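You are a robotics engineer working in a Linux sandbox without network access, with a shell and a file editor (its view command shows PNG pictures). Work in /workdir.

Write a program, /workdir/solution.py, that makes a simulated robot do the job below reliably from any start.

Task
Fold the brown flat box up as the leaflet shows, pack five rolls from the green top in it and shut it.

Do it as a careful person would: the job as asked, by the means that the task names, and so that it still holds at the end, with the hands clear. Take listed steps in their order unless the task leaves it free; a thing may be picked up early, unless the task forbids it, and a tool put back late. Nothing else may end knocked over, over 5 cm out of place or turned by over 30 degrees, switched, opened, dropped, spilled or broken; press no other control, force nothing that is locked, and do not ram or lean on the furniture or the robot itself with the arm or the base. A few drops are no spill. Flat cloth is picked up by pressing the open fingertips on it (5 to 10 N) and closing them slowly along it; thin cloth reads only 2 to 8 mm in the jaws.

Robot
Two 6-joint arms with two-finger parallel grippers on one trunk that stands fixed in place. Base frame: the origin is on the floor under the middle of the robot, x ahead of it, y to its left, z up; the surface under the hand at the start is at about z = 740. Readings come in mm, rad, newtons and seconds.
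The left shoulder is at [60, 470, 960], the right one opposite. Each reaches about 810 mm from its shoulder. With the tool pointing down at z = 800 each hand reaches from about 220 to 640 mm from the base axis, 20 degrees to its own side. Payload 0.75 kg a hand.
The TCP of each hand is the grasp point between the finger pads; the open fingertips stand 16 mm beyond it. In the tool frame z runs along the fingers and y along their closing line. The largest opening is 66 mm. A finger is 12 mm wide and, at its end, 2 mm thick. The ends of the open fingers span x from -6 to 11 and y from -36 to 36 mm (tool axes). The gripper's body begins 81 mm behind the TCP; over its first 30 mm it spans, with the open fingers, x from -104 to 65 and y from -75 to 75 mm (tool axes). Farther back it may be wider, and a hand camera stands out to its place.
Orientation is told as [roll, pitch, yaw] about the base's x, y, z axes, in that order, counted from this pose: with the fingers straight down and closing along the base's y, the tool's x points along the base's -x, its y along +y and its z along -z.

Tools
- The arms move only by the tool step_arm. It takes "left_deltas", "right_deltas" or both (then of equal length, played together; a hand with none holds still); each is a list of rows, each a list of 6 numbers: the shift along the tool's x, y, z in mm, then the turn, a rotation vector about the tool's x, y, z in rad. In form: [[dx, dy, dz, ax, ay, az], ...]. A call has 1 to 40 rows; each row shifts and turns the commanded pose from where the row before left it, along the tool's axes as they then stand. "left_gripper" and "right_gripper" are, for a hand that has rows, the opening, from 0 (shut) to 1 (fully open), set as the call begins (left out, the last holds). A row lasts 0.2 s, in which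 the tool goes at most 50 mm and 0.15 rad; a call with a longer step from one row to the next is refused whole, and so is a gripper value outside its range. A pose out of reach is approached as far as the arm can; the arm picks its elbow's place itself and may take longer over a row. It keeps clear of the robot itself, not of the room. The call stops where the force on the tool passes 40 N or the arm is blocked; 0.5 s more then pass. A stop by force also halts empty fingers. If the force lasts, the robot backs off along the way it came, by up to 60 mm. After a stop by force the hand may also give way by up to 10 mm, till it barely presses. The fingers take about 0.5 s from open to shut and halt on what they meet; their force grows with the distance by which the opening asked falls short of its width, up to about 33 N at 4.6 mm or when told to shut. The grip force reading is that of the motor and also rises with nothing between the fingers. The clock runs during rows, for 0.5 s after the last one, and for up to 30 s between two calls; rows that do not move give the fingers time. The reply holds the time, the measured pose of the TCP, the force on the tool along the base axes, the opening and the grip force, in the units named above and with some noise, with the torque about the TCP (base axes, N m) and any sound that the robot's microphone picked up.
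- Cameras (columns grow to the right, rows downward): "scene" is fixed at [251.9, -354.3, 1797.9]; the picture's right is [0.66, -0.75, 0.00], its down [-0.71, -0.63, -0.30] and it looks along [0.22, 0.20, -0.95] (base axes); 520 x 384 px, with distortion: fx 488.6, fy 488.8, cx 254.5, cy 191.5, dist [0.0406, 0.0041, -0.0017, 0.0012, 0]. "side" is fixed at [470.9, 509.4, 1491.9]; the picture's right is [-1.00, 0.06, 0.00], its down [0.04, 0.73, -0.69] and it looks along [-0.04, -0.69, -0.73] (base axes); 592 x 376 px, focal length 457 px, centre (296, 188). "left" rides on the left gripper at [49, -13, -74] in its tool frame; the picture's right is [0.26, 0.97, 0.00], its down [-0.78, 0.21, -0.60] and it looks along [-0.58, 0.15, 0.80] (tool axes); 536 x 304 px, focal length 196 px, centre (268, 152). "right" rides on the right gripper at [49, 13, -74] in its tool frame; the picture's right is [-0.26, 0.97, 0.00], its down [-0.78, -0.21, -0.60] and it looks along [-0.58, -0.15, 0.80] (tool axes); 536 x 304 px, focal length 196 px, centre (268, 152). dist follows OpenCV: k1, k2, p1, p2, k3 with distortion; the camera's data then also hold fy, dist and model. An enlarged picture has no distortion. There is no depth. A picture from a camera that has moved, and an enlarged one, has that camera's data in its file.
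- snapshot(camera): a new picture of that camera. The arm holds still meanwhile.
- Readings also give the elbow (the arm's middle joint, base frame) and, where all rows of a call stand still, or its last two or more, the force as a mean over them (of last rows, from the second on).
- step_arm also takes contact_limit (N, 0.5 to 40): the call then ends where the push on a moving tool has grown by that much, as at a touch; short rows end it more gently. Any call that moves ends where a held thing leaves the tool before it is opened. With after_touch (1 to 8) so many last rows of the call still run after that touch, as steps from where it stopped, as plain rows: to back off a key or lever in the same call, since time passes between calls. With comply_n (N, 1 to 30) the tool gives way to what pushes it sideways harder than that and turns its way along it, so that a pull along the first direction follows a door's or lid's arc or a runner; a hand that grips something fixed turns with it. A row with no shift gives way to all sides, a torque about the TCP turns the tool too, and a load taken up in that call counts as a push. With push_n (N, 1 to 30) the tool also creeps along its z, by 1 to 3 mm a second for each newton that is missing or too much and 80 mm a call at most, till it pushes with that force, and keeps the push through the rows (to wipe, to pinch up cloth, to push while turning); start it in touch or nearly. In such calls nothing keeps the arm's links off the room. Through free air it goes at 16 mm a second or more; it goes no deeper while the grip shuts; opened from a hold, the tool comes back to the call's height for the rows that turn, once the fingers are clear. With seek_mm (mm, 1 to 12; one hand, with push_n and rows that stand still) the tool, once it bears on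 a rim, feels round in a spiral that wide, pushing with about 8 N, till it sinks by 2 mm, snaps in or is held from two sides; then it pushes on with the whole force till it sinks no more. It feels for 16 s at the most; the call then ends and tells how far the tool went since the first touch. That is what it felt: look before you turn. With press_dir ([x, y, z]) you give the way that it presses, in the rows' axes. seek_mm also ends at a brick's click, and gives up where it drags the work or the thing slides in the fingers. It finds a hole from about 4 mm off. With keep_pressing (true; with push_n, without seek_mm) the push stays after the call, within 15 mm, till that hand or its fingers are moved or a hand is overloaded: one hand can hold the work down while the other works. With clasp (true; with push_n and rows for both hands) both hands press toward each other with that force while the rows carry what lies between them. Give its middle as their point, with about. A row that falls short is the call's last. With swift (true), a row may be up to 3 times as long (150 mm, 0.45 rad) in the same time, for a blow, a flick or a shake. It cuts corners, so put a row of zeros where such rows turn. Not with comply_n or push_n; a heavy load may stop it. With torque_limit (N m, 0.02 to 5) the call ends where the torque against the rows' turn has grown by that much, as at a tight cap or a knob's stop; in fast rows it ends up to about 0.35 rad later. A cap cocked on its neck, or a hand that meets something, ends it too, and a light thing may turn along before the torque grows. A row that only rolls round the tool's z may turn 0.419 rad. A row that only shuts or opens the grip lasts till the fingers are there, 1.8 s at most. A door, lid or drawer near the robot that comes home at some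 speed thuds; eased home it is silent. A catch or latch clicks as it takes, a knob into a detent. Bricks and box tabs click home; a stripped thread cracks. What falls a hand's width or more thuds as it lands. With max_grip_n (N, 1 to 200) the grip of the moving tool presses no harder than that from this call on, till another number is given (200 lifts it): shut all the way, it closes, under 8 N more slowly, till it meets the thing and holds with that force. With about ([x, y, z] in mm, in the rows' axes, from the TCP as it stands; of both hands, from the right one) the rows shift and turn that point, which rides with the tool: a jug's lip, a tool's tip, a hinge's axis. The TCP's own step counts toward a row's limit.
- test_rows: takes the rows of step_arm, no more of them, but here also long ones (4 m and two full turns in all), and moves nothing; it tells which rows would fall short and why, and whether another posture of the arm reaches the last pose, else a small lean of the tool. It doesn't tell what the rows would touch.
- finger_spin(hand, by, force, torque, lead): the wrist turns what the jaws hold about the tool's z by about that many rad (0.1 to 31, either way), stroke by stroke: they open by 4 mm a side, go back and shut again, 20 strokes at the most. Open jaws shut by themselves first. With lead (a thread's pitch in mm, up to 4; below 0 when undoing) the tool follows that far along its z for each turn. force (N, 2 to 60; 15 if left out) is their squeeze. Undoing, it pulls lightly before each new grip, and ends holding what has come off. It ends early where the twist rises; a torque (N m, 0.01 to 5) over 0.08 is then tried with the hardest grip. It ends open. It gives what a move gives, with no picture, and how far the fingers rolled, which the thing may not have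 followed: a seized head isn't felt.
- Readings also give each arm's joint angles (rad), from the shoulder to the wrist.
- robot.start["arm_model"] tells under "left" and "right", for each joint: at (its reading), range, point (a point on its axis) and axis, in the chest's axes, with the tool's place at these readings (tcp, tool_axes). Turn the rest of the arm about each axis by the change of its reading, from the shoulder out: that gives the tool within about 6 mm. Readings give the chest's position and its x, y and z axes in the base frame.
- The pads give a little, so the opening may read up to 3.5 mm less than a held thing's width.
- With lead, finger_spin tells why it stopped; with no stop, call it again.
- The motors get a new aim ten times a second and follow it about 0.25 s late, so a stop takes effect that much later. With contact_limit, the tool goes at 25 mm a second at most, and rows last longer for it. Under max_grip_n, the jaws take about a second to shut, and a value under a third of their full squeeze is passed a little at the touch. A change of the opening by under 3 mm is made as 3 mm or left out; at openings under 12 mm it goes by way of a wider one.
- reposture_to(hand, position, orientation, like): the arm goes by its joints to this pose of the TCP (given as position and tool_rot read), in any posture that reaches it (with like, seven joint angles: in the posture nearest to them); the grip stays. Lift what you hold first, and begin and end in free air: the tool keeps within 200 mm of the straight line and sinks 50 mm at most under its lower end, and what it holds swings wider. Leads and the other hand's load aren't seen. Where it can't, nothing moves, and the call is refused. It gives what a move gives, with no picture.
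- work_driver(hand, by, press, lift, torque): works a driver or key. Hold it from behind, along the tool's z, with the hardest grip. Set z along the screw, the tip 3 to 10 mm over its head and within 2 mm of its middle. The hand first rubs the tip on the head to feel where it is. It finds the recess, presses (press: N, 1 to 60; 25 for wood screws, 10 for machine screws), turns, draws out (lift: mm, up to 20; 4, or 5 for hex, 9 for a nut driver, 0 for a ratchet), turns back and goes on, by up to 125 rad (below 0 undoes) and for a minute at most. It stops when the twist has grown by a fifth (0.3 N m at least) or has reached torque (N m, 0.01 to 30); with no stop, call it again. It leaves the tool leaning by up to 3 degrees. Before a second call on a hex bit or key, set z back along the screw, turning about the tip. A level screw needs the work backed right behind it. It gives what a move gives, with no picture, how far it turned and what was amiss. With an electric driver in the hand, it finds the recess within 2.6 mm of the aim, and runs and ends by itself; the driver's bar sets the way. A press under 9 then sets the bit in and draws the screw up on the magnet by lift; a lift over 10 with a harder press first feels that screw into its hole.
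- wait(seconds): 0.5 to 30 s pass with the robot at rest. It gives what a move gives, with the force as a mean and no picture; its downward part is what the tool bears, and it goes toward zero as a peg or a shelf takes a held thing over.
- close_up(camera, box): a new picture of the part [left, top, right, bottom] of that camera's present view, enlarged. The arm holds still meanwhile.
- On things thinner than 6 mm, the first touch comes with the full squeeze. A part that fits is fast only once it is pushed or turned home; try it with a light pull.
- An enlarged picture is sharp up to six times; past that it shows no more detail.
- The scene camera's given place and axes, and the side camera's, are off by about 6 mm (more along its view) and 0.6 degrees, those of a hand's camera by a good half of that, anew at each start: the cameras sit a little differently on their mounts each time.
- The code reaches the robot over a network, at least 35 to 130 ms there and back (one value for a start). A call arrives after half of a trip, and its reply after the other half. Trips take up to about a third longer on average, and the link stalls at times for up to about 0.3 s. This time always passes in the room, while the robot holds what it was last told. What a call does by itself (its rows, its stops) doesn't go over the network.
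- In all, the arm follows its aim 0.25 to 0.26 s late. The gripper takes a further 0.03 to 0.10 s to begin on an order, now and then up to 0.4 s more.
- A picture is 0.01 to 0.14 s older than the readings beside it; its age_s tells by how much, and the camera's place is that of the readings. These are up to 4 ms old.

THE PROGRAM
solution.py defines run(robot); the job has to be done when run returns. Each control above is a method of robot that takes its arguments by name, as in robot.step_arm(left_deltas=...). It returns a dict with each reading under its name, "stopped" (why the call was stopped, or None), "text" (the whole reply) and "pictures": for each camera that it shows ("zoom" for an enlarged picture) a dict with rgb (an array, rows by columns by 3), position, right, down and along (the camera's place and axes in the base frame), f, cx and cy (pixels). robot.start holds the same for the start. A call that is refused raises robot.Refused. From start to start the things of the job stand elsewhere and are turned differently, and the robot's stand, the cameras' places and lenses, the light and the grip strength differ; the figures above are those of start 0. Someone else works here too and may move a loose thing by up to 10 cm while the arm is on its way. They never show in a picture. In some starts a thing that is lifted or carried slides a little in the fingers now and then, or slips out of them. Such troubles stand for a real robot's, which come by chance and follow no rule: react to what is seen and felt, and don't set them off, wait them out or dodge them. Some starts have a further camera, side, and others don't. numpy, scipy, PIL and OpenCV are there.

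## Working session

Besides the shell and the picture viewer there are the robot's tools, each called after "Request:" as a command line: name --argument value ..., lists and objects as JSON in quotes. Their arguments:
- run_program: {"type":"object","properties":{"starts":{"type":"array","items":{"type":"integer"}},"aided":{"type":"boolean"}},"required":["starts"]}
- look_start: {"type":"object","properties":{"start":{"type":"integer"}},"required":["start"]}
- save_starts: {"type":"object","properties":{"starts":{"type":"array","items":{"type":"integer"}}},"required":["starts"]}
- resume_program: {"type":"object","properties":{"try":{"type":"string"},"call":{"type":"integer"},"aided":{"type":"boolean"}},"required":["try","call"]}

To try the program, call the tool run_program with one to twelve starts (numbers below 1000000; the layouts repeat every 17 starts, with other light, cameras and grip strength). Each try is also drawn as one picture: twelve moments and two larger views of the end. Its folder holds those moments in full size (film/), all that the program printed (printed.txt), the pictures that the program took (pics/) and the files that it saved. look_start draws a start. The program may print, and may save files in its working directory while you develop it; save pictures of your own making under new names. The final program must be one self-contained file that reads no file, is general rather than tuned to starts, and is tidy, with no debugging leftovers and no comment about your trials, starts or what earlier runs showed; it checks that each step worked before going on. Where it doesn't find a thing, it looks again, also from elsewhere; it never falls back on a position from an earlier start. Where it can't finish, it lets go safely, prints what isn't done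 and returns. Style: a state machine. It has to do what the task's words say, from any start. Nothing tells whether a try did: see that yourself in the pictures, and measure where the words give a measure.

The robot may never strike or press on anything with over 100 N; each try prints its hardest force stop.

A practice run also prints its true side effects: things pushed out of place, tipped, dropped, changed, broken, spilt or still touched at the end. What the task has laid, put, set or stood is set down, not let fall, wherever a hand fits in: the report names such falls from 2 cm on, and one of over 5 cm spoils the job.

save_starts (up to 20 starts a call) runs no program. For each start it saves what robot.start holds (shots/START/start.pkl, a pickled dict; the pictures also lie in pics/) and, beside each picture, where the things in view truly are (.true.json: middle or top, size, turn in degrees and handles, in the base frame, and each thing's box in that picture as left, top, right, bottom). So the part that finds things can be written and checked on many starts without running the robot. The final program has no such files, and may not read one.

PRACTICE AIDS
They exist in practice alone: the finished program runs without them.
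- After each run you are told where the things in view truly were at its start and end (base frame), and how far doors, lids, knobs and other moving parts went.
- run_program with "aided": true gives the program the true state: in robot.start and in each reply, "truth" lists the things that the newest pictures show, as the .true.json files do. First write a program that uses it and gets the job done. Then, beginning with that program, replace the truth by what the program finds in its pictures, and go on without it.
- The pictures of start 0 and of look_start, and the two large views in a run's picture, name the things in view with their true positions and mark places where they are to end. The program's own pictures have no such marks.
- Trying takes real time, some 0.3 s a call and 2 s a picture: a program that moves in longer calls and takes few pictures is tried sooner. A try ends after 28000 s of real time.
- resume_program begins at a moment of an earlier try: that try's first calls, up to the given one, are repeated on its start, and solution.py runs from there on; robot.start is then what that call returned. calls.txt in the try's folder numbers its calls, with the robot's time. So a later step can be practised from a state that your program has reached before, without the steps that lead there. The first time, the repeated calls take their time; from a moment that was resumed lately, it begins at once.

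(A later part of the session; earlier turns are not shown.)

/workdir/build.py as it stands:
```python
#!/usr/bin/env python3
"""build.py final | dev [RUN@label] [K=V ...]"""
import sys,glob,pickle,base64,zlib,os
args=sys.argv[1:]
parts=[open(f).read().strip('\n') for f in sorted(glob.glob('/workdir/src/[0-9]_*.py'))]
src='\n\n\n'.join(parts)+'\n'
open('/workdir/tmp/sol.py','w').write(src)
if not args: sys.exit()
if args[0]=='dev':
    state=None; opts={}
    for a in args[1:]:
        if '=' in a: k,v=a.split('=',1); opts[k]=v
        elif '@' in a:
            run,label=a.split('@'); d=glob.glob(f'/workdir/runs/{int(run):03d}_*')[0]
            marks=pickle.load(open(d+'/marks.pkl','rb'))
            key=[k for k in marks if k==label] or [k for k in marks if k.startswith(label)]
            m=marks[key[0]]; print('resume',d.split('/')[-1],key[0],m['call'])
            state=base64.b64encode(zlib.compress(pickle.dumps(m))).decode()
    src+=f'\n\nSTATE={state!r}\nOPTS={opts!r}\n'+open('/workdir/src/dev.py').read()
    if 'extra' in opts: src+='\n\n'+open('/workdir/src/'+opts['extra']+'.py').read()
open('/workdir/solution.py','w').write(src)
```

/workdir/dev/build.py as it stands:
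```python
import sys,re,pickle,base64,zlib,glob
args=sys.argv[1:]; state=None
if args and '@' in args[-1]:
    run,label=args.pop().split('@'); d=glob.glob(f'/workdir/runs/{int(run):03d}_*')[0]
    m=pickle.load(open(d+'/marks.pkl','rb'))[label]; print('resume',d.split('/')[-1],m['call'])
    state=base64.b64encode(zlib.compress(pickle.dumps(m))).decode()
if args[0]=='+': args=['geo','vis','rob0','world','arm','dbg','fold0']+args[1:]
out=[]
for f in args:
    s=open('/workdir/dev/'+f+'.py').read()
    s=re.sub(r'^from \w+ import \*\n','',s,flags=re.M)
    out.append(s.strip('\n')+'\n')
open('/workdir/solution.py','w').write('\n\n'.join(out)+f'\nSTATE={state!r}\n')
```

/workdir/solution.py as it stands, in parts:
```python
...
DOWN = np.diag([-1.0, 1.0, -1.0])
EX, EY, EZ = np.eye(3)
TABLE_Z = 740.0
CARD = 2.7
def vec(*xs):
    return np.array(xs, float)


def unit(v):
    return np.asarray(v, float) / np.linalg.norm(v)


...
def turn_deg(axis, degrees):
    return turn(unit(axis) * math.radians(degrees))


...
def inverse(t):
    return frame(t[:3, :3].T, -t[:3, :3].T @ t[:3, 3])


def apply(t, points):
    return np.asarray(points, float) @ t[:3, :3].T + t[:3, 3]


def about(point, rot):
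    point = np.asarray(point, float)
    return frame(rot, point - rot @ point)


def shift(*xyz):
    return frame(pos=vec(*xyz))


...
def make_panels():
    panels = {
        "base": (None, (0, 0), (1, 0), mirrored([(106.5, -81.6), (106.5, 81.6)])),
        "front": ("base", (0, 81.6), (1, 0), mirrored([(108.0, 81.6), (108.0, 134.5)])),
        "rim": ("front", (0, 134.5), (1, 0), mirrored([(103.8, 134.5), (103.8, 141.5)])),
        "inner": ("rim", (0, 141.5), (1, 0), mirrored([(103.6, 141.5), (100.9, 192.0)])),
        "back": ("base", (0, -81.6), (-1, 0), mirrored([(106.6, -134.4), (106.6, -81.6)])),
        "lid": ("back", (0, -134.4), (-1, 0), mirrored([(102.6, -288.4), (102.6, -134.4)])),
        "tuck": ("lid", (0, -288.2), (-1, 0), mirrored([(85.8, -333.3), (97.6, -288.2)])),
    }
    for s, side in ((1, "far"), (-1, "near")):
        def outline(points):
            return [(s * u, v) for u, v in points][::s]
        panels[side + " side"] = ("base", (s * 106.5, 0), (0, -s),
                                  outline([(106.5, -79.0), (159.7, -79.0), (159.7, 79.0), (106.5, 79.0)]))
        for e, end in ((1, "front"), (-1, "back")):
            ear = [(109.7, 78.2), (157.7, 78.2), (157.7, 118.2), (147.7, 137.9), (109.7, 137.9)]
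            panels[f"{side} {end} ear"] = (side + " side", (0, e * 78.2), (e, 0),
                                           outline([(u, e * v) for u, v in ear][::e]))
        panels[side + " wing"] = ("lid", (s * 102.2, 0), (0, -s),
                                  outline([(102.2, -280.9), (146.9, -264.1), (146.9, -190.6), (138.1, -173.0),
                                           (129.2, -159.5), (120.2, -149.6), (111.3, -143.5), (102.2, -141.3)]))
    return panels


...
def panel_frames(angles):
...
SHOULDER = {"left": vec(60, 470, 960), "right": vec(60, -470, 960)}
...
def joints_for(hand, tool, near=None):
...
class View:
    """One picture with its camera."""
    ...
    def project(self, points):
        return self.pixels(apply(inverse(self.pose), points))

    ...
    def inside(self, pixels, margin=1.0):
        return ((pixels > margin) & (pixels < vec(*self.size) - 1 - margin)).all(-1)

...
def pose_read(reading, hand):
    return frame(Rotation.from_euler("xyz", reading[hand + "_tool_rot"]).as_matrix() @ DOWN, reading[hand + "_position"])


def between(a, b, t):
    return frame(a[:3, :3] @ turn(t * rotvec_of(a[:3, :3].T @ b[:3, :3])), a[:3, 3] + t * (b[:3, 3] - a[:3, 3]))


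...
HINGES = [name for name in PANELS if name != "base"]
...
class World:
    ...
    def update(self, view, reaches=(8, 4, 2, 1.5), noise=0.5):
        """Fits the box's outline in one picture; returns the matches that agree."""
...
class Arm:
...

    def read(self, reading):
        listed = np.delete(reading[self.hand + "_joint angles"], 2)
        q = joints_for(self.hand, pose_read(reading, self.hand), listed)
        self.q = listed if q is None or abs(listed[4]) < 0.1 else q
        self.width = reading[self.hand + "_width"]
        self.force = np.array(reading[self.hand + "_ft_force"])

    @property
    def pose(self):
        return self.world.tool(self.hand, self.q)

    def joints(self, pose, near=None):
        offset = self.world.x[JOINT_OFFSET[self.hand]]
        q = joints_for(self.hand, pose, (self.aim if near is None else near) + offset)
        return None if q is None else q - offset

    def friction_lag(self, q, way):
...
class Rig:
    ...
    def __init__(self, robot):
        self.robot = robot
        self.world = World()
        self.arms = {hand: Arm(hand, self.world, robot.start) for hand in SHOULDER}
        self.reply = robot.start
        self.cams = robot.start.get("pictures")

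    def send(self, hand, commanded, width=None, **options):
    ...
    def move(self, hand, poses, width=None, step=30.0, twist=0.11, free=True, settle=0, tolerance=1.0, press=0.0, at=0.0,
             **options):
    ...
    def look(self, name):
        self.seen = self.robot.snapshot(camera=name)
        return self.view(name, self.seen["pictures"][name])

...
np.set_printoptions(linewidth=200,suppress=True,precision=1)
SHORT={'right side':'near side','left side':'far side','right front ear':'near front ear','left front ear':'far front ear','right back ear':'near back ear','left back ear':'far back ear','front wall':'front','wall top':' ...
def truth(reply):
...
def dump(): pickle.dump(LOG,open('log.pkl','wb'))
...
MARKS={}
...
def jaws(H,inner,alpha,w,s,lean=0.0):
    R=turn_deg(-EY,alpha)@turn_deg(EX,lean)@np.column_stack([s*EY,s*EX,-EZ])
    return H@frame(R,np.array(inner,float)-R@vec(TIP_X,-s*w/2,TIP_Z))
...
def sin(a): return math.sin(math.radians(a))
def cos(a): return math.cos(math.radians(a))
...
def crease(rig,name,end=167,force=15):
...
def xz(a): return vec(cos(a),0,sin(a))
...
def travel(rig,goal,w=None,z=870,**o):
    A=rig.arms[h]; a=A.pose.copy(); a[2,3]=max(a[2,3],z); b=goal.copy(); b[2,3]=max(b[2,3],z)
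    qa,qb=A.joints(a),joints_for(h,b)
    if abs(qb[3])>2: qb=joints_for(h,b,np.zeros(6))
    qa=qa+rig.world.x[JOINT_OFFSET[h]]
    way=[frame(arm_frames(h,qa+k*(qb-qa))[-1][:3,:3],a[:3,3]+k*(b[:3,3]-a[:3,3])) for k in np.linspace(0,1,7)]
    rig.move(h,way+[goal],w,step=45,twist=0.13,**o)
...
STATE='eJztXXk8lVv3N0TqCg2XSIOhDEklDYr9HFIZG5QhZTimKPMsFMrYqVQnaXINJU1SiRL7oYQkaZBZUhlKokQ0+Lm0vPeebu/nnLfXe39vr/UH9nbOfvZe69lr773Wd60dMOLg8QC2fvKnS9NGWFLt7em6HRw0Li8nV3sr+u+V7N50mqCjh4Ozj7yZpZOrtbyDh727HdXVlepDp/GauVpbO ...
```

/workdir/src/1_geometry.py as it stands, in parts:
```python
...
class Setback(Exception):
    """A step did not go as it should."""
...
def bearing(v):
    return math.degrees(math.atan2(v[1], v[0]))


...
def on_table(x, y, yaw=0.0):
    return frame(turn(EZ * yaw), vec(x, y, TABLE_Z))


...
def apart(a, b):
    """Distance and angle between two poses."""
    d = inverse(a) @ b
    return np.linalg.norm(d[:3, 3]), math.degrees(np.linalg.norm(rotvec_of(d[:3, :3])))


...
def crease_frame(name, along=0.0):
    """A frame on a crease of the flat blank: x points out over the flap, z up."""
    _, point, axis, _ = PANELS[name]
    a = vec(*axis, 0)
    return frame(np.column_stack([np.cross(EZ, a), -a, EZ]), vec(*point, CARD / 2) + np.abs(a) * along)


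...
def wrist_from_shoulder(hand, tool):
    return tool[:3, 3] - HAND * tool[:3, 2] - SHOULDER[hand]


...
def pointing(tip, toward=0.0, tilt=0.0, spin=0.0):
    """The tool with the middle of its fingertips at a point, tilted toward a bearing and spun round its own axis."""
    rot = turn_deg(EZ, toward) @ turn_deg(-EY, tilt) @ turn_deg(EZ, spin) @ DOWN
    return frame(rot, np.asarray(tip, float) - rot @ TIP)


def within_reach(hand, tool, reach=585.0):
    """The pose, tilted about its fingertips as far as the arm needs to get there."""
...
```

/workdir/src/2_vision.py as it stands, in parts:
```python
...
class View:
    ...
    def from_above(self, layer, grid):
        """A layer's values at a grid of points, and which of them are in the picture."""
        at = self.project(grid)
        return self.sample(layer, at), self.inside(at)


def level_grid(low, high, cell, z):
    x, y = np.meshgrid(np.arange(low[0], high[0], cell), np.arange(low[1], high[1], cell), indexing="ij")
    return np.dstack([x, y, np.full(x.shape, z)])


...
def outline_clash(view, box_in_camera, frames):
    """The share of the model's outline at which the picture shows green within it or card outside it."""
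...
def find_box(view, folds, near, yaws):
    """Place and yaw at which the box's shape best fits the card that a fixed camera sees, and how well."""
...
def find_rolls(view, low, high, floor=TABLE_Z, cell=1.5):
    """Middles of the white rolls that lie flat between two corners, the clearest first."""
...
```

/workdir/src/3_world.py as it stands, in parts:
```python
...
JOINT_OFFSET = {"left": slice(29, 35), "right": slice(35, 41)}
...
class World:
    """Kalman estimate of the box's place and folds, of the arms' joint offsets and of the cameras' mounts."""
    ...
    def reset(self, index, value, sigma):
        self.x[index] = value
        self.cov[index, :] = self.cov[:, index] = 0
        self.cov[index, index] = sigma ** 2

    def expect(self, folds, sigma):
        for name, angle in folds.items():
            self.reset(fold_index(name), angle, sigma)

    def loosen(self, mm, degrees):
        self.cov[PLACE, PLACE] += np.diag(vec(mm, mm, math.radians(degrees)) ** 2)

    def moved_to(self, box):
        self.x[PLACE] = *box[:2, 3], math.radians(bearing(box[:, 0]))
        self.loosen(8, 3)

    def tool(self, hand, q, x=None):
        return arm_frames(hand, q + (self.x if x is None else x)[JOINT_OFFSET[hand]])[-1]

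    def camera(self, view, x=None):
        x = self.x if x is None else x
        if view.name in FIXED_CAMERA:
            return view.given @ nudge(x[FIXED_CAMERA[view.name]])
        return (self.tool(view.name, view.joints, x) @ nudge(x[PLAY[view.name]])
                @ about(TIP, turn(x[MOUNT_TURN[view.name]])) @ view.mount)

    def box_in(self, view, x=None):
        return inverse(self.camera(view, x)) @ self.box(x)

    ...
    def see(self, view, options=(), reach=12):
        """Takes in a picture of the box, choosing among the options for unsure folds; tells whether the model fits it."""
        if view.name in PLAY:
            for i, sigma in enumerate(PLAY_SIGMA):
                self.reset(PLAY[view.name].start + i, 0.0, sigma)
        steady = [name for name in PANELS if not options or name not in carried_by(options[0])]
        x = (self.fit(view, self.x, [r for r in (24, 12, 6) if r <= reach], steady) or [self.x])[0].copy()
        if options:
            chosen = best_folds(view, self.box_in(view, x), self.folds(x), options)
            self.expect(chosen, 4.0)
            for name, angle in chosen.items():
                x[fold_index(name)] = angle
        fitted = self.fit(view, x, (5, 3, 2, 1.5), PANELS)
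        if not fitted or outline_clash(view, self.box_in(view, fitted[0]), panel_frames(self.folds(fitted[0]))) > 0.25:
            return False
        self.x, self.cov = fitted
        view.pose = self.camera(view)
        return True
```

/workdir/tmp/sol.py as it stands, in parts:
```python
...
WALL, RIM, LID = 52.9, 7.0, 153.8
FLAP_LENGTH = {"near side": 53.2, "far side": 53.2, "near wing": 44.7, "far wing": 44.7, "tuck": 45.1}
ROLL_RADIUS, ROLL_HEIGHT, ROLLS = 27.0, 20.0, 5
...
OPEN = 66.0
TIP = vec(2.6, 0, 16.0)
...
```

View /workdir/tmp/m.png

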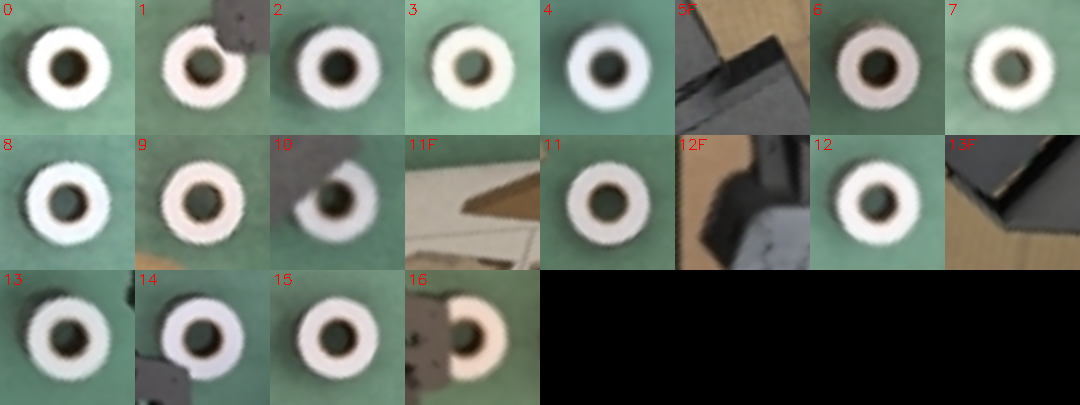

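```bash
cd /workdir/src && python3 - <<'E'
s=open('4_rig.py').read()
s=s.replace('''    @property
    def pose(self):''','''    def drop_plans(self):
        """Forgets what was planned and not played."""
        commanded = joints_for(self.name, self.sent, self.q)
        self.aim, self.press, self.carrying = self.q.copy(), 0.0, False
        self.lag = np.zeros(6) if commanded is None else np.clip(self.q - commanded, -0.03, 0.03)

    @property
    def pose(self):''')
s=s.replace('''        return self.view(self.robot.snapshot(camera=self.name)["pictures"][self.name])
''','''        reply = self.robot.snapshot(camera=self.name)
        self.read(reply)
        return self.view(reply["pictures"][self.name])


class Across:
    """Poses of a hand whose jaws close across one of the box's creases, in that crease's frame."""

    def __init__(self, hand, name, along=0.0, lean=0.0):
        self.hand, self.local, self.lean = hand, crease_frame(name, along), lean
        turns = {}
        for self.side in (1, -1):
            upright = within_reach(hand.name, self.inner(vec(0, 0, 20), 0, OPEN, 0))
            turns[self.side] = 9.0 if upright is None else hand.wrist_turn(upright)
        self.side = min(turns, key=turns.get)

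    @property
    def frame(self):
        return self.hand.world.box() @ self.local

    def inner(self, point, roll, width, lean=None):
        """With the inner fingertip at a point, and the closing line rolled up on the flap's side."""
        s = self.side
        rot = turn_deg(-EY, roll) @ turn_deg(EX, self.lean if lean is None else lean)
        rot = rot @ np.column_stack([s * EY, s * EX, -EZ])
        return self.frame @ frame(rot, point - rot @ (TIP - s * width / 2 * EY))

    def middle(self, point, roll, width, lean=None):
        return self.inner(point - width / 2 * xz(roll), roll, width, lean)

    def outer(self, point, roll, width=OPEN, lean=None):
        return self.inner(point - width * xz(roll), roll, width, lean)

    def inner_tip(self):
        return apply(inverse(self.frame) @ self.hand.pose, TIP - self.side * self.hand.width / 2 * EY)
''')
open('4_rig.py','w').write(s)
E
cat > 5_moves.py <<'E'
# ----------------------------------------------------------------------------------------------------------- moves

HALF = CARD / 2
PRESSED = -0.5
MOST_ROLL = 47.0
PAD_SLOPE = 5.0
BACK_SLOPE = 24.7
FLAP_ALONG = {"near side": 0, "far side": -45, "near wing": -227, "far wing": -245, "tuck": 0}


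def up(mm):
    return shift(0, 0, mm)


def span(length, pin, fold, roll):
    """With the inner fingertip `pin` before the crease: the opening at which the outer finger meets the flap, and
    how far up its pad the flap's edge is."""
    over = length * sin(fold - roll) - pin * sin(roll) - HALF * cos(roll)
    if fold - roll > 90 - PAD_SLOPE:
        return (pin * sin(fold) + HALF + HALF * cos(fold)) / sin(fold - roll), over
    reach = (length * cos(fold) + pin) * cos(roll) + (length * sin(fold) - HALF) * sin(roll)
    return reach + HALF * sin(fold - roll) - sin(PAD_SLOPE) * over, over


def rest_after(fold):
    """Where a crease springs back to from a fold."""
    return max(0.59 * (fold - 15), 0.0)


class FlapPass:
    """One pass of one hand over a flap: the inner finger pins the card, the outer one rolls the flap up and over."""

    def __init__(self, across, name):
        self.across, self.hand, self.name = across, across.hand, name
        self.length = FLAP_LENGTH[name]
        self.start = max(self.hand.world.fold(name), 0.0)
        extent = span(self.length, 0, self.start, 0)[0]
        self.pin = min(61 - extent, 12 if self.start < 8 else 0.8 * self.length)
        self.width = min(extent + self.pin + 5, OPEN)
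        self.roll = np.interp(self.start, (6, 10, 30), (-2.4, -1.5, 1))

    def over(self, height=None):
        if height is None:
            height = max(self.length * sin(self.start) + 14, 30)
        return self.across.inner(vec(-self.pin, 0, height), self.roll, self.width)

    def lean(self):
        """The lean along the crease that keeps the wrist from lying straight as the hand rolls."""
        def bend(lean):
            poses = (self.across.inner(vec(-20, 0, 30), roll, 2, lean) for roll in range(25, 53, 7))
            return min(0.4, *(0 if (q := joints_for(self.hand.name, pose)) is None else q[4] for pose in poses))
        return max((0, 10, -10), key=lambda lean: bend(lean) - abs(lean) * 1e-3)

    def land(self):
        hand, share = self.hand, np.interp(self.start, (6, 10, 30), (0.25, 0.45, 0.5))
        hand.move([self.over()], settle=1)
        hand.move([self.over(5)], step=15, settle=2, tolerance=0.8)
        hand.send(hand.plan([self.over(0)], 4, 0.1)
                  + hand.plan([self.over(PRESSED)], 0.3, 0.1, 14, -self.across.side * self.width * share))

    def fold(self, last):
        """Folds the flap toward `last` as far as this hold allows; gives how far that is."""
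        hand, across, length, start = self.hand, self.across, self.length, self.start
        side, lean = across.side, self.lean()
        outward = unit((across.frame[:3, 3] - SHOULDER[hand.name])[:2]) @ across.frame[:2, 0]
        press = np.interp(outward, (-0.7, 0, 0.7), (12, 15, 19))
        tip, pin, pull, first = self.pin, self.pin, 0.0, []
        if start < 38:
            hand.set_width(self.width - 14, rows=1, grip=8)
            tip, pin, pull = -across.inner_tip()[0], hand.width + 0.5 - span(length, 0, start, 0)[0], 3.0
            first = hand.plan([across.inner(vec(-tip - pull, 0, PRESSED), self.roll, hand.width)], 2, 0.025,
                              press, -side * hand.width / 4)
        over = span(length, pin, start, 0)[1]
        rolls = np.linspace(0, MOST_ROLL, 48)
        folds = [a + min(math.degrees(math.asin(min((over + pin * sin(a) + HALF * cos(a)) / length, 1))), 80)
                 for a in rolls]
        end = last if folds[-1] - MOST_ROLL > 43 else min(folds[-1], last)
        pad = MOST_ROLL + PAD_SLOPE
        while span(length, pin, end, MOST_ROLL)[0] < 3 or (
                end > 140 and (length * cos(end) + pin) * cos(pad) + (length * sin(end) - HALF) * sin(pad) < 0):
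            end -= 1

        def at(fold):
            roll = np.interp(fold, folds, rolls)
            width = span(length, pin, fold, roll)[0]
            point = vec(-tip - pull * (1 + min((fold - start) / 40, 1)), 0, PRESSED)
            return across.inner(point, roll, width, lean * np.clip((roll - 12) / 20, 0, 1)), width

        stops = np.linspace(start, end, math.ceil((end - start) / 22) + 1)
        for a, b in zip(stops, stops[1:]):
            width = at(b)[1]
            path = hand.plan([at(fold)[0] for fold in np.linspace(a, b, 4)[1:]], 4, 0.035 if a < 25 else 0.06,
                             press, -side * width / 2)
            hand.send(first + path, max(width - (6 if b < 100 else 1.5), 0), 9 if b < 70 else 13)
            first = []
        tip, pull = -across.inner_tip()[0], 0.0
        if end > 100:
            pose, width = at((end + max(rest_after(end), start)) / 2)
            hand.push([pose], width + 1, step=8, twist=0.1, press=7, at=-side * width / 2)
        hand.send(hand.plan([across.inner(vec(-tip, 0, PRESSED), 18, 60)], 25, 0.14, 3, -side * 30)
                  + hand.plan([across.inner(vec(-tip, 0, 2), 5, OPEN)], 10, 0.14)
                  + hand.plan([across.inner(vec(-tip, 0, length + 12), 4, OPEN)], 25, 0.1), OPEN, FULL_GRIP)
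        return end


SHUT_FINGERS = np.array([(x * (4.65 + (0.22 if x > 0 else 0.35) * t), y * (3.1 + 0.46 * t), -t)
                         for x in (-1, 1) for y in (-1, 1) for t in range(0, 61, 3)])


def ear_pose(hand, name, fold, height, spin, gap=0.0):
    """Shut fingers against the outer face of an ear that stands at this fold, leaning away from the other hand."""
    s, e = (1 if "far" in name else -1), (1 if "front" in name else -1)

    def way(angle):
        return vec(-s * sin(angle), e * cos(angle), 0)

    point, normal = vec(s * 106.5, e * 78.2, height) + 45 * way(fold), way(fold - 90)
    box = hand.world.box()
    lean = turn_deg(EY, -s * np.interp(fold, (70, 140), (0, 16)))
    pose = box @ about(point, lean) @ pointing(point, -90 * e, 24, spin)
    pose = within_reach(hand.name, pose, 578)
    if pose is None:
        raise Setback(f"the {name} is out of reach")
    fingers = SHUT_FINGERS @ (inverse(box) @ pose)[:3, :3].T
    clear = (-fingers[fingers[:, 2] + height < WALL] @ normal).max(initial=8.0)
    return frame(pos=box[:3, :3] @ normal * (clear + HALF + gap)) @ pose


def lip_point(front, lip, r, off=0.0):
    """A point on the outer face of the rim and inner wall, r from the rim's crease (the front crease's frame)."""
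    return (WALL * xz(front) + RIM * xz(front + min(0.75 * lip, 90)) + (r - RIM) * xz(front + lip)
            + (HALF + off) * xz(front + lip - 90))


def front_folds(front, lip):
    rim = min(0.75 * lip, 82)
    return {"front": front, "rim": rim, "inner": lip - rim}


def side_pose(box, name, r, fold, out=0.0, lift=0.0):
    """The right hand astride a side wall, r from its crease, leaning to the back."""
    s = 1 if "far" in name else -1
    tip = vec(s * (106.5 + r * cos(fold) + out), -25, r * sin(fold) + lift)
    return box @ about(tip, turn_deg(EY, s * (90 - fold))) @ pointing(tip, 90, 25, 180)


def paddle(across, back, lid, at=134.0, width=OPEN):
    """The back of the inner finger under the lid, `at` from its crease."""
    roll = -45
    end = WALL * xz(back) + LID * xz(back + lid) + HALF * xz(back + lid - 90)
    tip = end - (LID - at) * xz(max(back + lid, 90 + BACK_SLOPE + roll))
    return across.inner(tip + 3.1 * xz(roll) * np.clip((160 - back - lid) / 50, 0, 1), roll, width)


def poke(across, y, z, roll=-50):
    """Shut fingertips that come from before the front wall, at a point of the box's middle plane."""
    return across.inner(vec(y - 81.6, 0, z - HALF) + 3.1 * xz(roll), roll, 0)


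def tuck_face(rise, fold, r, off=0.0):
    """y and z of a point on the tuck flap's outer face, with the lid risen by an angle from shut."""
    way = rise - fold
    return (vec(-81.6 + LID * cos(rise), 54.2 + LID * sin(rise)) + r * vec(cos(way), sin(way))
            + (HALF + off) * vec(-sin(way), cos(way)))


def roll_pose(point, toward, tilt, floor=TABLE_Z):
    return pointing(vec(*point, floor + 13), toward, tilt) @ shift(0, 0, 6)


def roll_hold(hand, point, others, tilts=range(0, 41, 4)):
    """Bearing and tilt at which a hand reaches a roll's place with its fingers clear of the other rolls, or None."""
    outward = bearing(point - SHOULDER[hand][:2])
    for tilt in tilts:
        for toward in outward + vec(0, 15, -15, 30, -30, 45, -45, 60, -60, 75, -75, 90):
            pose = roll_pose(point, toward, tilt)
            fingers = apply(pose, [(TIP[0], side * 39, 8) for side in (1, -1)])[:, :2]
            clear = all(np.linalg.norm(fingers - other, axis=1).min() > ROLL_RADIUS + 15 for other in others)
            if clear and np.linalg.norm(wrist_from_shoulder(hand, up(60) @ pose)) < 590:
                return toward, tilt
    return None
E
cat > 6_job.py <<'E'
# ------------------------------------------------------------------------------------------------------------- job

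PARKED = {"left": frame(DOWN, (300, 430, 1000)), "right": frame(DOWN, (300, -600, 1000))}
FOLDING_PLACE = on_table(414, -110)
PACKING_PLACE = on_table(395, 60)
ROLL_AREA = (220, -260), (700, 340)
ROLL_SEATS = (((52, -38), 90), ((-52, -38), 90), ((52, 30), 90), ((-52, 30), 90), ((0, -4), 0))
EARS = {end: [f"{side} {end} ear" for side in ("near", "far")] for end in ("back", "front")}
LOCKED = {**front_folds(90, 180), "near side": 89, "far side": 89, "near front ear": 90, "far front ear": 90}


def options_for(name, low=0, high=100):
    return [{name: fold} for fold in range(low, high + 1, 3)]


class Job:
    """The state machine. Each state does one step, checks it and gives the next state."""

    def __init__(self, robot):
        self.robot, self.world = robot, World()
        self.left, self.right = (Hand(name, robot, self.world) for name in ("left", "right"))
        self.scene = View("scene", robot.start["pictures"]["scene"])
        self.rolls, self.green, self.packed = [], None, []
        self.pinning = None
        self.clicks = 0

    # ---- looking

    def park(self, *hands):
        for hand in hands or (self.left, self.right):
            if apart(hand.goal, PARKED[hand.name])[0] > 20:
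                hand.travel(PARKED[hand.name], OPEN, above=230)

    def scene_view(self, points=None):
        """A picture from the scene camera, enlarged to the part that holds the points if there are any."""
        if points is None:
            picture = self.robot.snapshot(camera="scene")["pictures"]["scene"]
        else:
            self.scene.pose = self.world.camera(self.scene)
            at = self.scene.project(points)
            part = np.clip([*at.min(0), *at.max(0)], 0, [*self.scene.size] * 2)
            picture = self.robot.close_up(camera="scene", box=[int(v) for v in part])["pictures"]["zoom"]
        view = View("scene", picture)
        view.pose = self.world.camera(view)
        return view

    def locate(self, yaws):
        """Finds the box anywhere in the scene camera's picture."""
        self.park()
        view = self.scene_view()
        near = self.world.x[:2] if self.world.x[:2].any() else vec(450, -200)
        place, quality = find_box(view, self.world.folds(), near, yaws)
        if quality < 0.3:
            raise Setback("the box is not in the picture")
        for index, (value, sigma) in enumerate(zip(place, (20, 20, 0.06))):
            self.world.reset(index, value, sigma)
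        self.world.see(view)

    def observe(self, hand, options=(), slack=4.0):
        """Looks at the box with a hand's camera; it may have slid by about `slack` since the last look."""
        self.world.loosen(slack, slack / 4)
        view = hand.look()
        if not (self.world.see(view, options) or self.world.see(view, options, reach=40)):
            raise Setback("the box does not look as expected")

    def look_from(self, hand, pose, options=(), slack=4.0, above=110):
        pose = within_reach(hand.name, pose)
        if pose is None:
            raise Setback("the box is out of reach")
        hand.travel(pose, OPEN, above)
        self.observe(hand, options, slack)

    def calibrate(self, hand, centre, views):
        """Looks at the box in several postures, which tells how far off the arm's joints read."""
        for offset, toward, tilt, spin in views:
            tip = apply(self.world.box(), centre) + offset
            back = unit((SHOULDER[hand.name] - tip) * (1, 1, 0))
            while np.linalg.norm(wrist_from_shoulder(hand.name, pointing(tip, toward, tilt, spin))) > 585:
                tip = tip + 10 * back
            self.look_from(hand, pointing(tip, toward, tilt, spin), slack=0.3)

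    def list_rolls(self):
        """Finds the rolls on the green top and maps where the top is free."""
        self.park(self.left)
        view = self.scene_view(level_grid(*ROLL_AREA, 60, TABLE_Z).reshape(-1, 3))
        self.rolls = [roll for roll in find_rolls(view, *ROLL_AREA) if not self.in_box(roll)]
        grid = level_grid(*ROLL_AREA, 5, TABLE_Z)
        card, seen = view.from_above(view.card, grid)
        green = (card < -0.3) & seen
        for roll in self.rolls:
            green |= np.linalg.norm(grid[..., :2] - roll, axis=2) < ROLL_RADIUS + 14
        green = cv2.morphologyEx(green.astype(np.uint8), cv2.MORPH_CLOSE, np.ones((3, 3), np.uint8))
        self.green = grid[cv2.distanceTransform(green, cv2.DIST_L2, 5) * 5 > ROLL_RADIUS + 6][:, :2]

    def in_box(self, point):
        return (np.abs(apply(inverse(self.world.box()), vec(*point, 0))[:2]) < (106, 81)).all()

    # ---- holding and shifting the box

    def pin(self, hand):
        """Holds the base down with a hand's open fingertips, leaning away from the other hand."""
        if self.pinning is hand:
            return
        self.unpin()
        y, toward = (-30, 90) if hand is self.right else (45, -70)

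        def pose(height):
            return self.world.box() @ pointing(vec(0, y, height + 2.3), toward, 30, 180)

        hand.travel(pose(85), 50)
        self.observe(hand)
        hand.move([pose(10)], step=25, settle=1)
        self.pinning = hand
        hand.send(hand.plan([pose(2)], 4, 0.1) + hand.plan([pose(1)], 0.3, 0.1, 22))

    def unpin(self):
        hand, self.pinning = self.pinning, None
        if hand:
            start = hand.goal
            hand.send(hand.plan([up(5) @ start], 2, 0.1) + hand.plan([up(95) @ start], 30, 0.1))

    def drag(self, by):
        """Shifts the flat blank with the fingertips pressed on it."""
        hand = self.right

        def pose(height):
            return self.world.box() @ pointing(vec(0, -40, height))

        self.look_from(hand, pose(70))
        hand.move([pose(10)], step=20)
        moved = frame(pos=by)
        hand.send(hand.plan([pose(2)], 4, 0.1) + hand.plan([pose(1)], 0.5, 0.1, 10)
                  + hand.plan([moved @ pose(1)], 15, 0.05, 10) + hand.plan([moved @ pose(5)], 2, 0.1)
                  + hand.plan([moved @ pose(80)], 30, 0.1))
        self.world.moved_to(moved @ self.world.box())
        self.observe(hand, slack=10)

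    def bring(self, goal, mm=14, degrees=4):
        """Slides the box by its near side wall until it stands at the goal."""
        hand = self.right
        for _ in range(3):
            distance, angle = apart(self.world.box(), goal)
            if distance < mm and angle < degrees:
                return
            self.unpin()
            self.park(self.left)
            across, fold = Across(hand, "near side"), max(self.world.fold("near side"), 84)

            def pose(width, lift=0.0):
                return up(lift) @ across.middle(36 * xz(fold) - HALF * EZ, fold - 90, width)

            hand.travel(pose(40, 45), 40)
            self.observe(hand)
            hand.move([pose(40)], step=15, settle=1)
            hand.push([pose(2)], 0)
            start = self.world.box()
            path = [between(start, goal, k) @ inverse(start) @ pose(2, 1.5) for k in np.linspace(0, 1, 6)]
            hand.push(path + [up(-1.5) @ path[-1]], step=20, twist=0.06)
            self.world.moved_to(goal)
            hand.set_width(40, rows=1)
            hand.move([pose(40, 70)])
            self.observe(hand, slack=8)
        raise Setback("the box does not come to its place")

    def hold_front(self, along, lean):
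        """Takes the locked front wall in the left hand's jaws."""
        hand = self.left
        across = Across(hand, "front", along, lean)
        hand.travel(across.middle(vec(-3.5, 0, 75), 0, 36), 36)
        self.observe(hand)
        hand.move([across.middle(vec(-3.5, 0, 14), 0, 36)], step=15, settle=1)
        hand.set_width(0)
        if not 5 < hand.width < 14:
            raise Setback("the front wall is not in the jaws")

    def let_front_go(self):
        self.left.set_width(34)
        self.left.move([up(65) @ self.left.goal])

    # ---- folding

    def fold_flap(self, name, enough, last):
        """Folds a flap over with the right hand, pass by pass, until it stays up by itself."""
        hand, reached = self.right, 0.0
        for _ in range(8):
            across = Across(hand, name, FLAP_ALONG[name])
            self.look_from(hand, across.inner(vec(-55, 0, 80), 0, OPEN) @ shift(45, 0, 0), options_for(name), 8)
            if self.world.fold(name) >= enough - (6 if reached > last - 5 else 0):
                return
            work = FlapPass(across, name)
            hand.move([work.over(70), work.over()], work.width)
            self.observe(hand, slack=0.5)
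            work = FlapPass(across, name)
            work.land()
            reached = work.fold(last)
            self.world.expect({name: max(rest_after(reached), work.start)}, 10)
        raise Setback(f"the {name} does not stay up")

    def sweep_ear(self, hand, name, last):
        """Turns an ear in with the shut fingers while the other hand holds the box."""
        first = max(self.world.fold(name) - 12, -5)
        height = 22
        spin = min((90, -90), key=lambda s: hand.wrist_turn(ear_pose(hand, name, 90, height, s)))

        def pose(fold, gap=0.0):
            return ear_pose(hand, name, fold, height, spin, gap)

        hand.travel(up(50) @ pose(first, 8), 0)
        self.observe(hand, slack=1)
        hand.move([pose(first, 8)], step=15, settle=1)
        hand.push([pose(fold) for fold in np.linspace(first, last, 12)], step=8)
        hand.push([pose(last + 6)], step=8)
        rest = rest_after(last)
        hand.push([pose(fold) for fold in np.linspace(last, rest - 12, 6)] + [up(50) @ pose(rest - 12)], step=15)
        self.world.expect({name: max(rest, first)}, 6)

    def look_at_front(self, above=110):
        """Gives the folds of the front wall and of its lip, the rim with the inner wall."""
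        across = Across(self.left, "front")
        options = [front_folds(front, lip) for front in range(0, 93, 6) for lip in range(0, 121, 8)]
        self.look_from(self.left, across.outer(vec(95, 0, 115), -20) @ shift(45, 0, 0),
                       options + [front_folds(90, 180)], above=above)
        return max(self.world.fold("front"), 0), max(self.world.fold("rim") + self.world.fold("inner"), 0)

    def lift_lip(self):
        """Wedges the outer finger under the lip's edge and turns the lip up."""
        hand = self.left
        across = Across(hand, "front")
        hand.travel(across.outer(vec(135, 0, 40), -20), OPEN)
        self.observe(hand, slack=0.5)
        hand.move([across.outer(vec(125, 0, 15), -20), across.outer(vec(118, 0, 4), -20)], step=12, settle=2)
        for out, step in ((116, 2), (104, 3)):
            hand.push([across.outer(vec(out, 0, PRESSED), -20)], step=step, press=3, at=across.side * OPEN / 2)

        def on_lip(r, fold, roll):
            return across.outer(WALL * EX + r * xz(fold), roll)

        hand.push([on_lip(51, fold, np.interp(fold, (20, 70), (-20, 0))) for fold in (5, 10, 15, 25, 35, 45, 55, 68)],
                  step=3)
        hand.push([on_lip(53, 50, -10), on_lip(62, 40, -15), on_lip(72, 30, -25), on_lip(85, 30, -25)], step=8)
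        self.world.expect(front_folds(0, 28), 10)

    def lift_front(self, front, lip):
        """Goes under the raised lip and carries the front wall upright."""
        hand = self.left
        across = Across(hand, "front")

        def outer(point):
            return across.outer(point, -35)

        depth = min((lip_point(front, lip, 57.5)[2] - 2) / sin(50), 32)
        path = [lip_point(front + b, l, 57.5) - depth * xz(max(front + b + l, 50)) for b, l in ((0, lip), (0, 35), (5, 50))]
        hand.travel(outer(path[0] + vec(45, 0, 25)), OPEN)
        hand.move([outer(path[0] + vec(20, 0, 1)), outer(path[0] + vec(4, 0, 0))], step=10, settle=1)
        rise = ((10, 45, 20), (20, 42, 14), (35, 38, 14), (50, 36, 14), (65, 36, 14), (80, 36, 14), (94, 36, 14))
        path += [lip_point(*stage) for stage in rise if stage[0] > front + 5]
        hand.push([outer(point) for point in path], step=5)
        back = lip_point(70, 30, 14), lip_point(50, 25, 14), lip_point(45, 22, 14, 25), lip_point(45, 22, 70, 45)
        hand.push([outer(point) for point in back], step=10)
        self.world.expect(front_folds(40, 24), 10)

    def hold_side(self, name, press=0):
        """Takes a side wall in the right hand's jaws and holds it a little past upright."""
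        hand, box = self.right, self.world.box()
        hand.move([up(max(TABLE_Z + 90 - hand.goal[2, 3], 0)) @ hand.goal, side_pose(box, name, 30, 90, 8, 45)],
                  44, FULL_GRIP, step=25)
        hand.move([side_pose(box, name, 30, 90, 8)], step=15, settle=1)
        hand.push([side_pose(box, name, 30, 90, 4)] + [side_pose(box, name, 30, 94)] * 2, 0)
        if press:
            hand.push([side_pose(box, name, 29.5, 94)], step=0.2, press=press)

    def let_side_go(self, name):
        hand, box = self.right, self.world.box()
        hand.push([side_pose(box, name, 30, 92)])
        hand.set_width(30, rows=1)
        hand.move([side_pose(box, name, 30, 90, 0, 50)])

    def roll_lip_over(self, front, lip):
        """Pushes the front wall up against the ears, sets the sides upright and squeezes the lip down inside."""
        hand = self.left
        across = Across(hand, "front", -35, -10)

        def pose(point, roll, width):
            return across.inner(point + 3 * xz(roll), roll, width)

        hand.travel(pose(lip_point(front, lip, 70, 50), -48, 40), 40, above=150)
        self.unpin()
        self.hold_side("near side", press=7)
        hand.move([pose(lip_point(front, lip, 38, 30), -48, 40), pose(lip_point(front, lip, 33, 8), -48, 40)],
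                  step=15, settle=1)
        for stages, width in ((((front, lip, -48), (max(front, 65), max(lip, 25), -42), (85, max(lip, 30), -36)), 40),
                              (((92, max(lip, 40), -32), (92, max(lip, 60), -30)), 50), (((92, 82, -28),), 50)):
            hand.push([pose(lip_point(b, l, 33), roll, width) for b, l, roll in stages], width,
                      step=4, settle=1, tolerance=2)
        self.let_side_go("near side")
        self.hold_side("far side")
        self.let_side_go("far side")
        self.world.expect({**LOCKED, **front_folds(90, 82)}, 3)
        self.observe(self.right)
        for fold, roll, r, press in ((92, -25, 38, 4), (112, -20, 40, 6), (130, -12, 43, 7), (145, -5, 47, 7),
                                     (156, 0, 51, 7), (168, 2, 52, 5), (180, 2, 52, 4)):
            point = lip_point(90, fold, r) + 3 * xz(roll) * np.clip((150 - fold) / 40, 0, 1)
            width = (HALF - point[0]) / cos(roll)
            hand.push([across.inner(point, roll, width)], width if fold < 180 else 0, FULL_GRIP, step=4, twist=0.06,
                      press=press, at=-across.side * width / 2 * (fold < 150))
        self.world.expect(LOCKED, 2)

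    def click_tabs(self):
        """Squeezes the two front walls together and rocks them until the tabs have clicked into the base."""
        hand = self.left
        across = Across(hand, "front", -40, -22)

        def pose(width, height, roll):
            return across.middle(vec(-3.5, 0, height), roll, width)

        if hand.heard.count("click") < 2:
            hand.set_width(36, grip=FULL_GRIP)
            hand.move([pose(36, 22, -6)], step=15, settle=1)
            hand.set_width(0, rows=3)
            for roll in (0, 5, 10, 15, 18):
                hand.push([pose(10, 22, roll)], twist=0.03, press=6)
                if hand.heard.count("click") >= 2:
                    break
        hand.push([pose(10, 22, 0)], press=2)
        hand.set_width(40)
        hand.move([pose(40, 80, 0)])

    # ---- rolls

    def pick_roll(self, hand, index):
        """Takes a roll up from the top; gives the tilt at which it is held."""
        others = self.rolls[:index] + self.rolls[index + 1:]
        for _ in range(3):
            hold = roll_hold(hand.name, self.rolls[index], others)
            if hold is None:
                raise Setback("a roll is out of reach")
            aimed = self.rolls[index]
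            hand.travel(up(45) @ roll_pose(aimed, *hold), OPEN, above=100)
            seen = [roll for roll in find_rolls(hand.look(), aimed - 110, aimed + 110, cell=1.0)
                    if all(np.linalg.norm(roll - other) > 25 for other in others) and not self.in_box(roll)]
            if not seen:
                raise Setback("a roll is not where it was")
            self.rolls[index] = min(seen, key=lambda roll: np.linalg.norm(roll - aimed))
            if np.linalg.norm(self.rolls[index] - aimed) < 20:
                break
        pose = roll_pose(self.rolls[index], *hold)
        hand.move([up(22) @ pose], settle=1, tolerance=2)
        hand.move([pose], step=15, settle=1)
        hand.set_width(0)
        if not 48 < hand.width < 57:
            raise Setback("the roll is not in the jaws")
        hand.carrying = True
        return hold[1]

    @staticmethod
    def put_roll(hand, pose, above):
        hand.travel(up(above - 20) @ pose, above=above + 20, settle=1, tolerance=2)
        if hand.width < 46:
            raise Setback("the roll has slipped from the jaws")
        hand.move([up(1) @ pose], step=15, settle=1)
        hand.carrying = False
        hand.set_width(60, rows=1)
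        hand.move([up(above) @ pose])

    def shift_roll(self, hand, index, spots):
        """Carries a roll low over the top to the first of these spots that is free."""
        others = self.rolls[:index] + self.rolls[index + 1:]
        spots = [spot for spot in spots if all(np.linalg.norm(spot - other) > 68 for other in others)]
        if not spots:
            raise Setback("there is no free spot for a roll")
        tilt = self.pick_roll(hand, index)
        for spot in spots:
            hold = roll_hold(hand.name, spot, others, [tilt])
            if hold:
                self.put_roll(hand, roll_pose(spot, *hold), 45)
                self.rolls[index] = spot
                return
        raise Setback("there is no free spot for a roll")

    @staticmethod
    def is_aside(point):
        return point[1] > 190 and point[0] > 280 and np.linalg.norm(point - SHOULDER["left"][:2]) < 580

    def put_rolls_aside(self):
        """Brings all rolls on the top to the left, off the place where the box is folded and near the left hand."""
        for index in sorted(range(len(self.rolls)), key=lambda i: -self.rolls[i][1]):
            if self.is_aside(self.rolls[index]):
                continue
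            left, right = (np.linalg.norm(self.rolls[index] - SHOULDER[name][:2]) for name in ("left", "right"))
            if left > max(right, 680):
                self.park(self.left)
                spots = [spot for spot in self.green if spot[0] > 330]
                self.shift_roll(self.right, index, sorted(spots, key=lambda spot: np.linalg.norm(spot - (380, -10))))
                self.park(self.right)
            spots = [spot for spot in self.green if self.is_aside(spot - (35, 12)) and self.is_aside(spot + (10, 0))]
            self.shift_roll(self.left, index, sorted(spots, key=lambda spot: 3 * spot[1] + spot[0]))

    # ---- states

    def survey(self):
        self.locate(np.radians(np.arange(-180, 180, 4)))
        self.calibrate(self.right, vec(0, -70, 0), (((-60, -50, 115), 80, 0, 0), ((-20, 70, 95), 110, 20, -90),
                                                    ((-100, 40, 95), -140, 18, -130)))
        self.park(self.right)
        self.calibrate(self.left, vec(0, 150, 0), (((-20, 90, 115), -80, 20, 0), ((-90, 70, 95), -60, 15, -45),
                                                   ((20, 70, 90), -70, 35, 50)))
        return "clear"

    def clear(self):
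        for _ in range(3):
            self.list_rolls()
            if len(self.rolls) < ROLLS:
                raise Setback(f"only {len(self.rolls)} rolls are to be seen")
            if all(self.is_aside(roll) for roll in self.rolls):
                return "near_side"
            self.put_rolls_aside()
        raise Setback("the rolls do not stay aside")

    def near_side(self):
        self.park(self.left)
        room = apply(self.world.box(), vec(-160, 0, 0))[0] - 255
        if room < 0 and self.world.fold("near side") < 10:
            self.drag(EX * (10 - room))
        self.fold_flap("near side", 78, 148)
        return "far_side"

    def far_side(self):
        self.bring(FOLDING_PLACE)
        self.fold_flap("far side", 78, 148)
        return "back_ears"

    def back_ears(self):
        self.bring(FOLDING_PLACE, 22, 6)
        self.right.travel(self.world.box() @ pointing(vec(0, -220, 110), 90, 20), OPEN)
        self.pin(self.left)
        for name in EARS["back"]:
            self.sweep_ear(self.right, name, 160)
        return "front_ears"

    def front_ears(self):
        self.unpin()
        self.left.travel(self.world.box() @ pointing(vec(-40, 220, 110), -70, 20), OPEN)
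        self.bring(FOLDING_PLACE, 25, 7)
        self.pin(self.right)
        for name in EARS["front"]:
            self.sweep_ear(self.left, name, 145)
        return "front_wall"

    def front_wall(self):
        self.bring(FOLDING_PLACE, 28, 8)
        self.pin(self.right)
        for _ in range(5):
            front, lip = self.look_at_front()
            if front > 26:
                return "lock"
            if lip_point(front, lip, 57.5)[2] < 14:
                self.lift_lip()
            else:
                self.lift_front(front, lip)
        raise Setback("the front wall does not stay up")

    def lock(self):
        front, lip = self.world.fold("front"), self.world.fold("rim") + self.world.fold("inner")
        self.left.heard = ""
        if lip < 150:
            self.roll_lip_over(front, lip)
        self.click_tabs()
        self.clicks += self.left.heard.count("click")
        front, lip = self.look_at_front()
        if front < 84 or lip < 150 or self.clicks < 2:
            raise Setback("the front wall has not locked")
        self.world.expect(LOCKED, 1)
        return "lid_flaps"

    def lid_flaps(self):
        self.park(self.left)
        for name, enough, last in (("near wing", 85, 165), ("far wing", 85, 165), ("tuck", 55, 125)):
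            if self.world.fold(name) < enough:
                self.bring(on_table(418, -110), 60 if name != "near wing" or self.world.x[0] > 408 else 8, 10)
                self.fold_flap(name, enough, last)
        return "open_lid"

    def open_lid(self):
        self.bring(FOLDING_PLACE, 30, 10)
        self.right.travel(self.world.box() @ pointing(vec(0, -220, 110), 90, 20), OPEN)
        self.hold_front(-40, -22)
        for name in EARS["back"]:
            self.sweep_ear(self.right, name, 168)
        self.right.travel(self.world.box() @ pointing(vec(0, -220, 110), 90, 20), OPEN)
        start, held = self.world.box(), self.left.goal
        self.left.push([up(1) @ between(start, PACKING_PLACE, k) @ inverse(start) @ held for k in (0.3, 0.6, 1)],
                       step=15, settle=1)
        self.world.moved_to(PACKING_PLACE)
        self.let_front_go()
        self.crease_back()
        return "pack"

    def crease_back(self):
        """Tips the empty box forward, goes under the lid and raises it once, so that it stays off the top."""
        left, right = self.left, self.right
        self.hold_front(0, 0)
        across, box, held = Across(right, "back"), self.world.box(), left.goal
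        right.travel(across.inner(vec(250, 0, 40), -45, 20), 20)

        def tipped(angle):
            return box @ about(vec(0, 83, 0), turn_deg(-EX, angle)) @ inverse(box) @ held

        left.push([tipped(angle) for angle in (5, 10, 17)], twist=0.06)
        right.push([paddle(across, back, lid, width=20) for back, lid in ((14, 0), (20, 2), (25, 4))], step=16)
        left.push([tipped(angle) for angle in (12, 6, 0)], twist=0.06, press=3)
        rise = (33, 7), (42, 9), (52, 11), (62, 12), (72, 12), (80, 12)
        right.push([paddle(across, back, lid, width=20) for back, lid in rise], step=14)
        right.push([paddle(across, back, lid, width=20) for back, lid in rise[-2::-1] + ((22, 3), (12, 0))]
                   + [across.inner(vec(260, 0, 45), -45, 20)], step=20)
        self.let_front_go()
        self.world.expect({"back": 24, "lid": 0}, 8)
        self.look_at_lid()

    def look_at_lid(self):
        options = [{"back": back, "lid": lid} for back in range(0, 91, 3) for lid in range(-8, 25, 4)]
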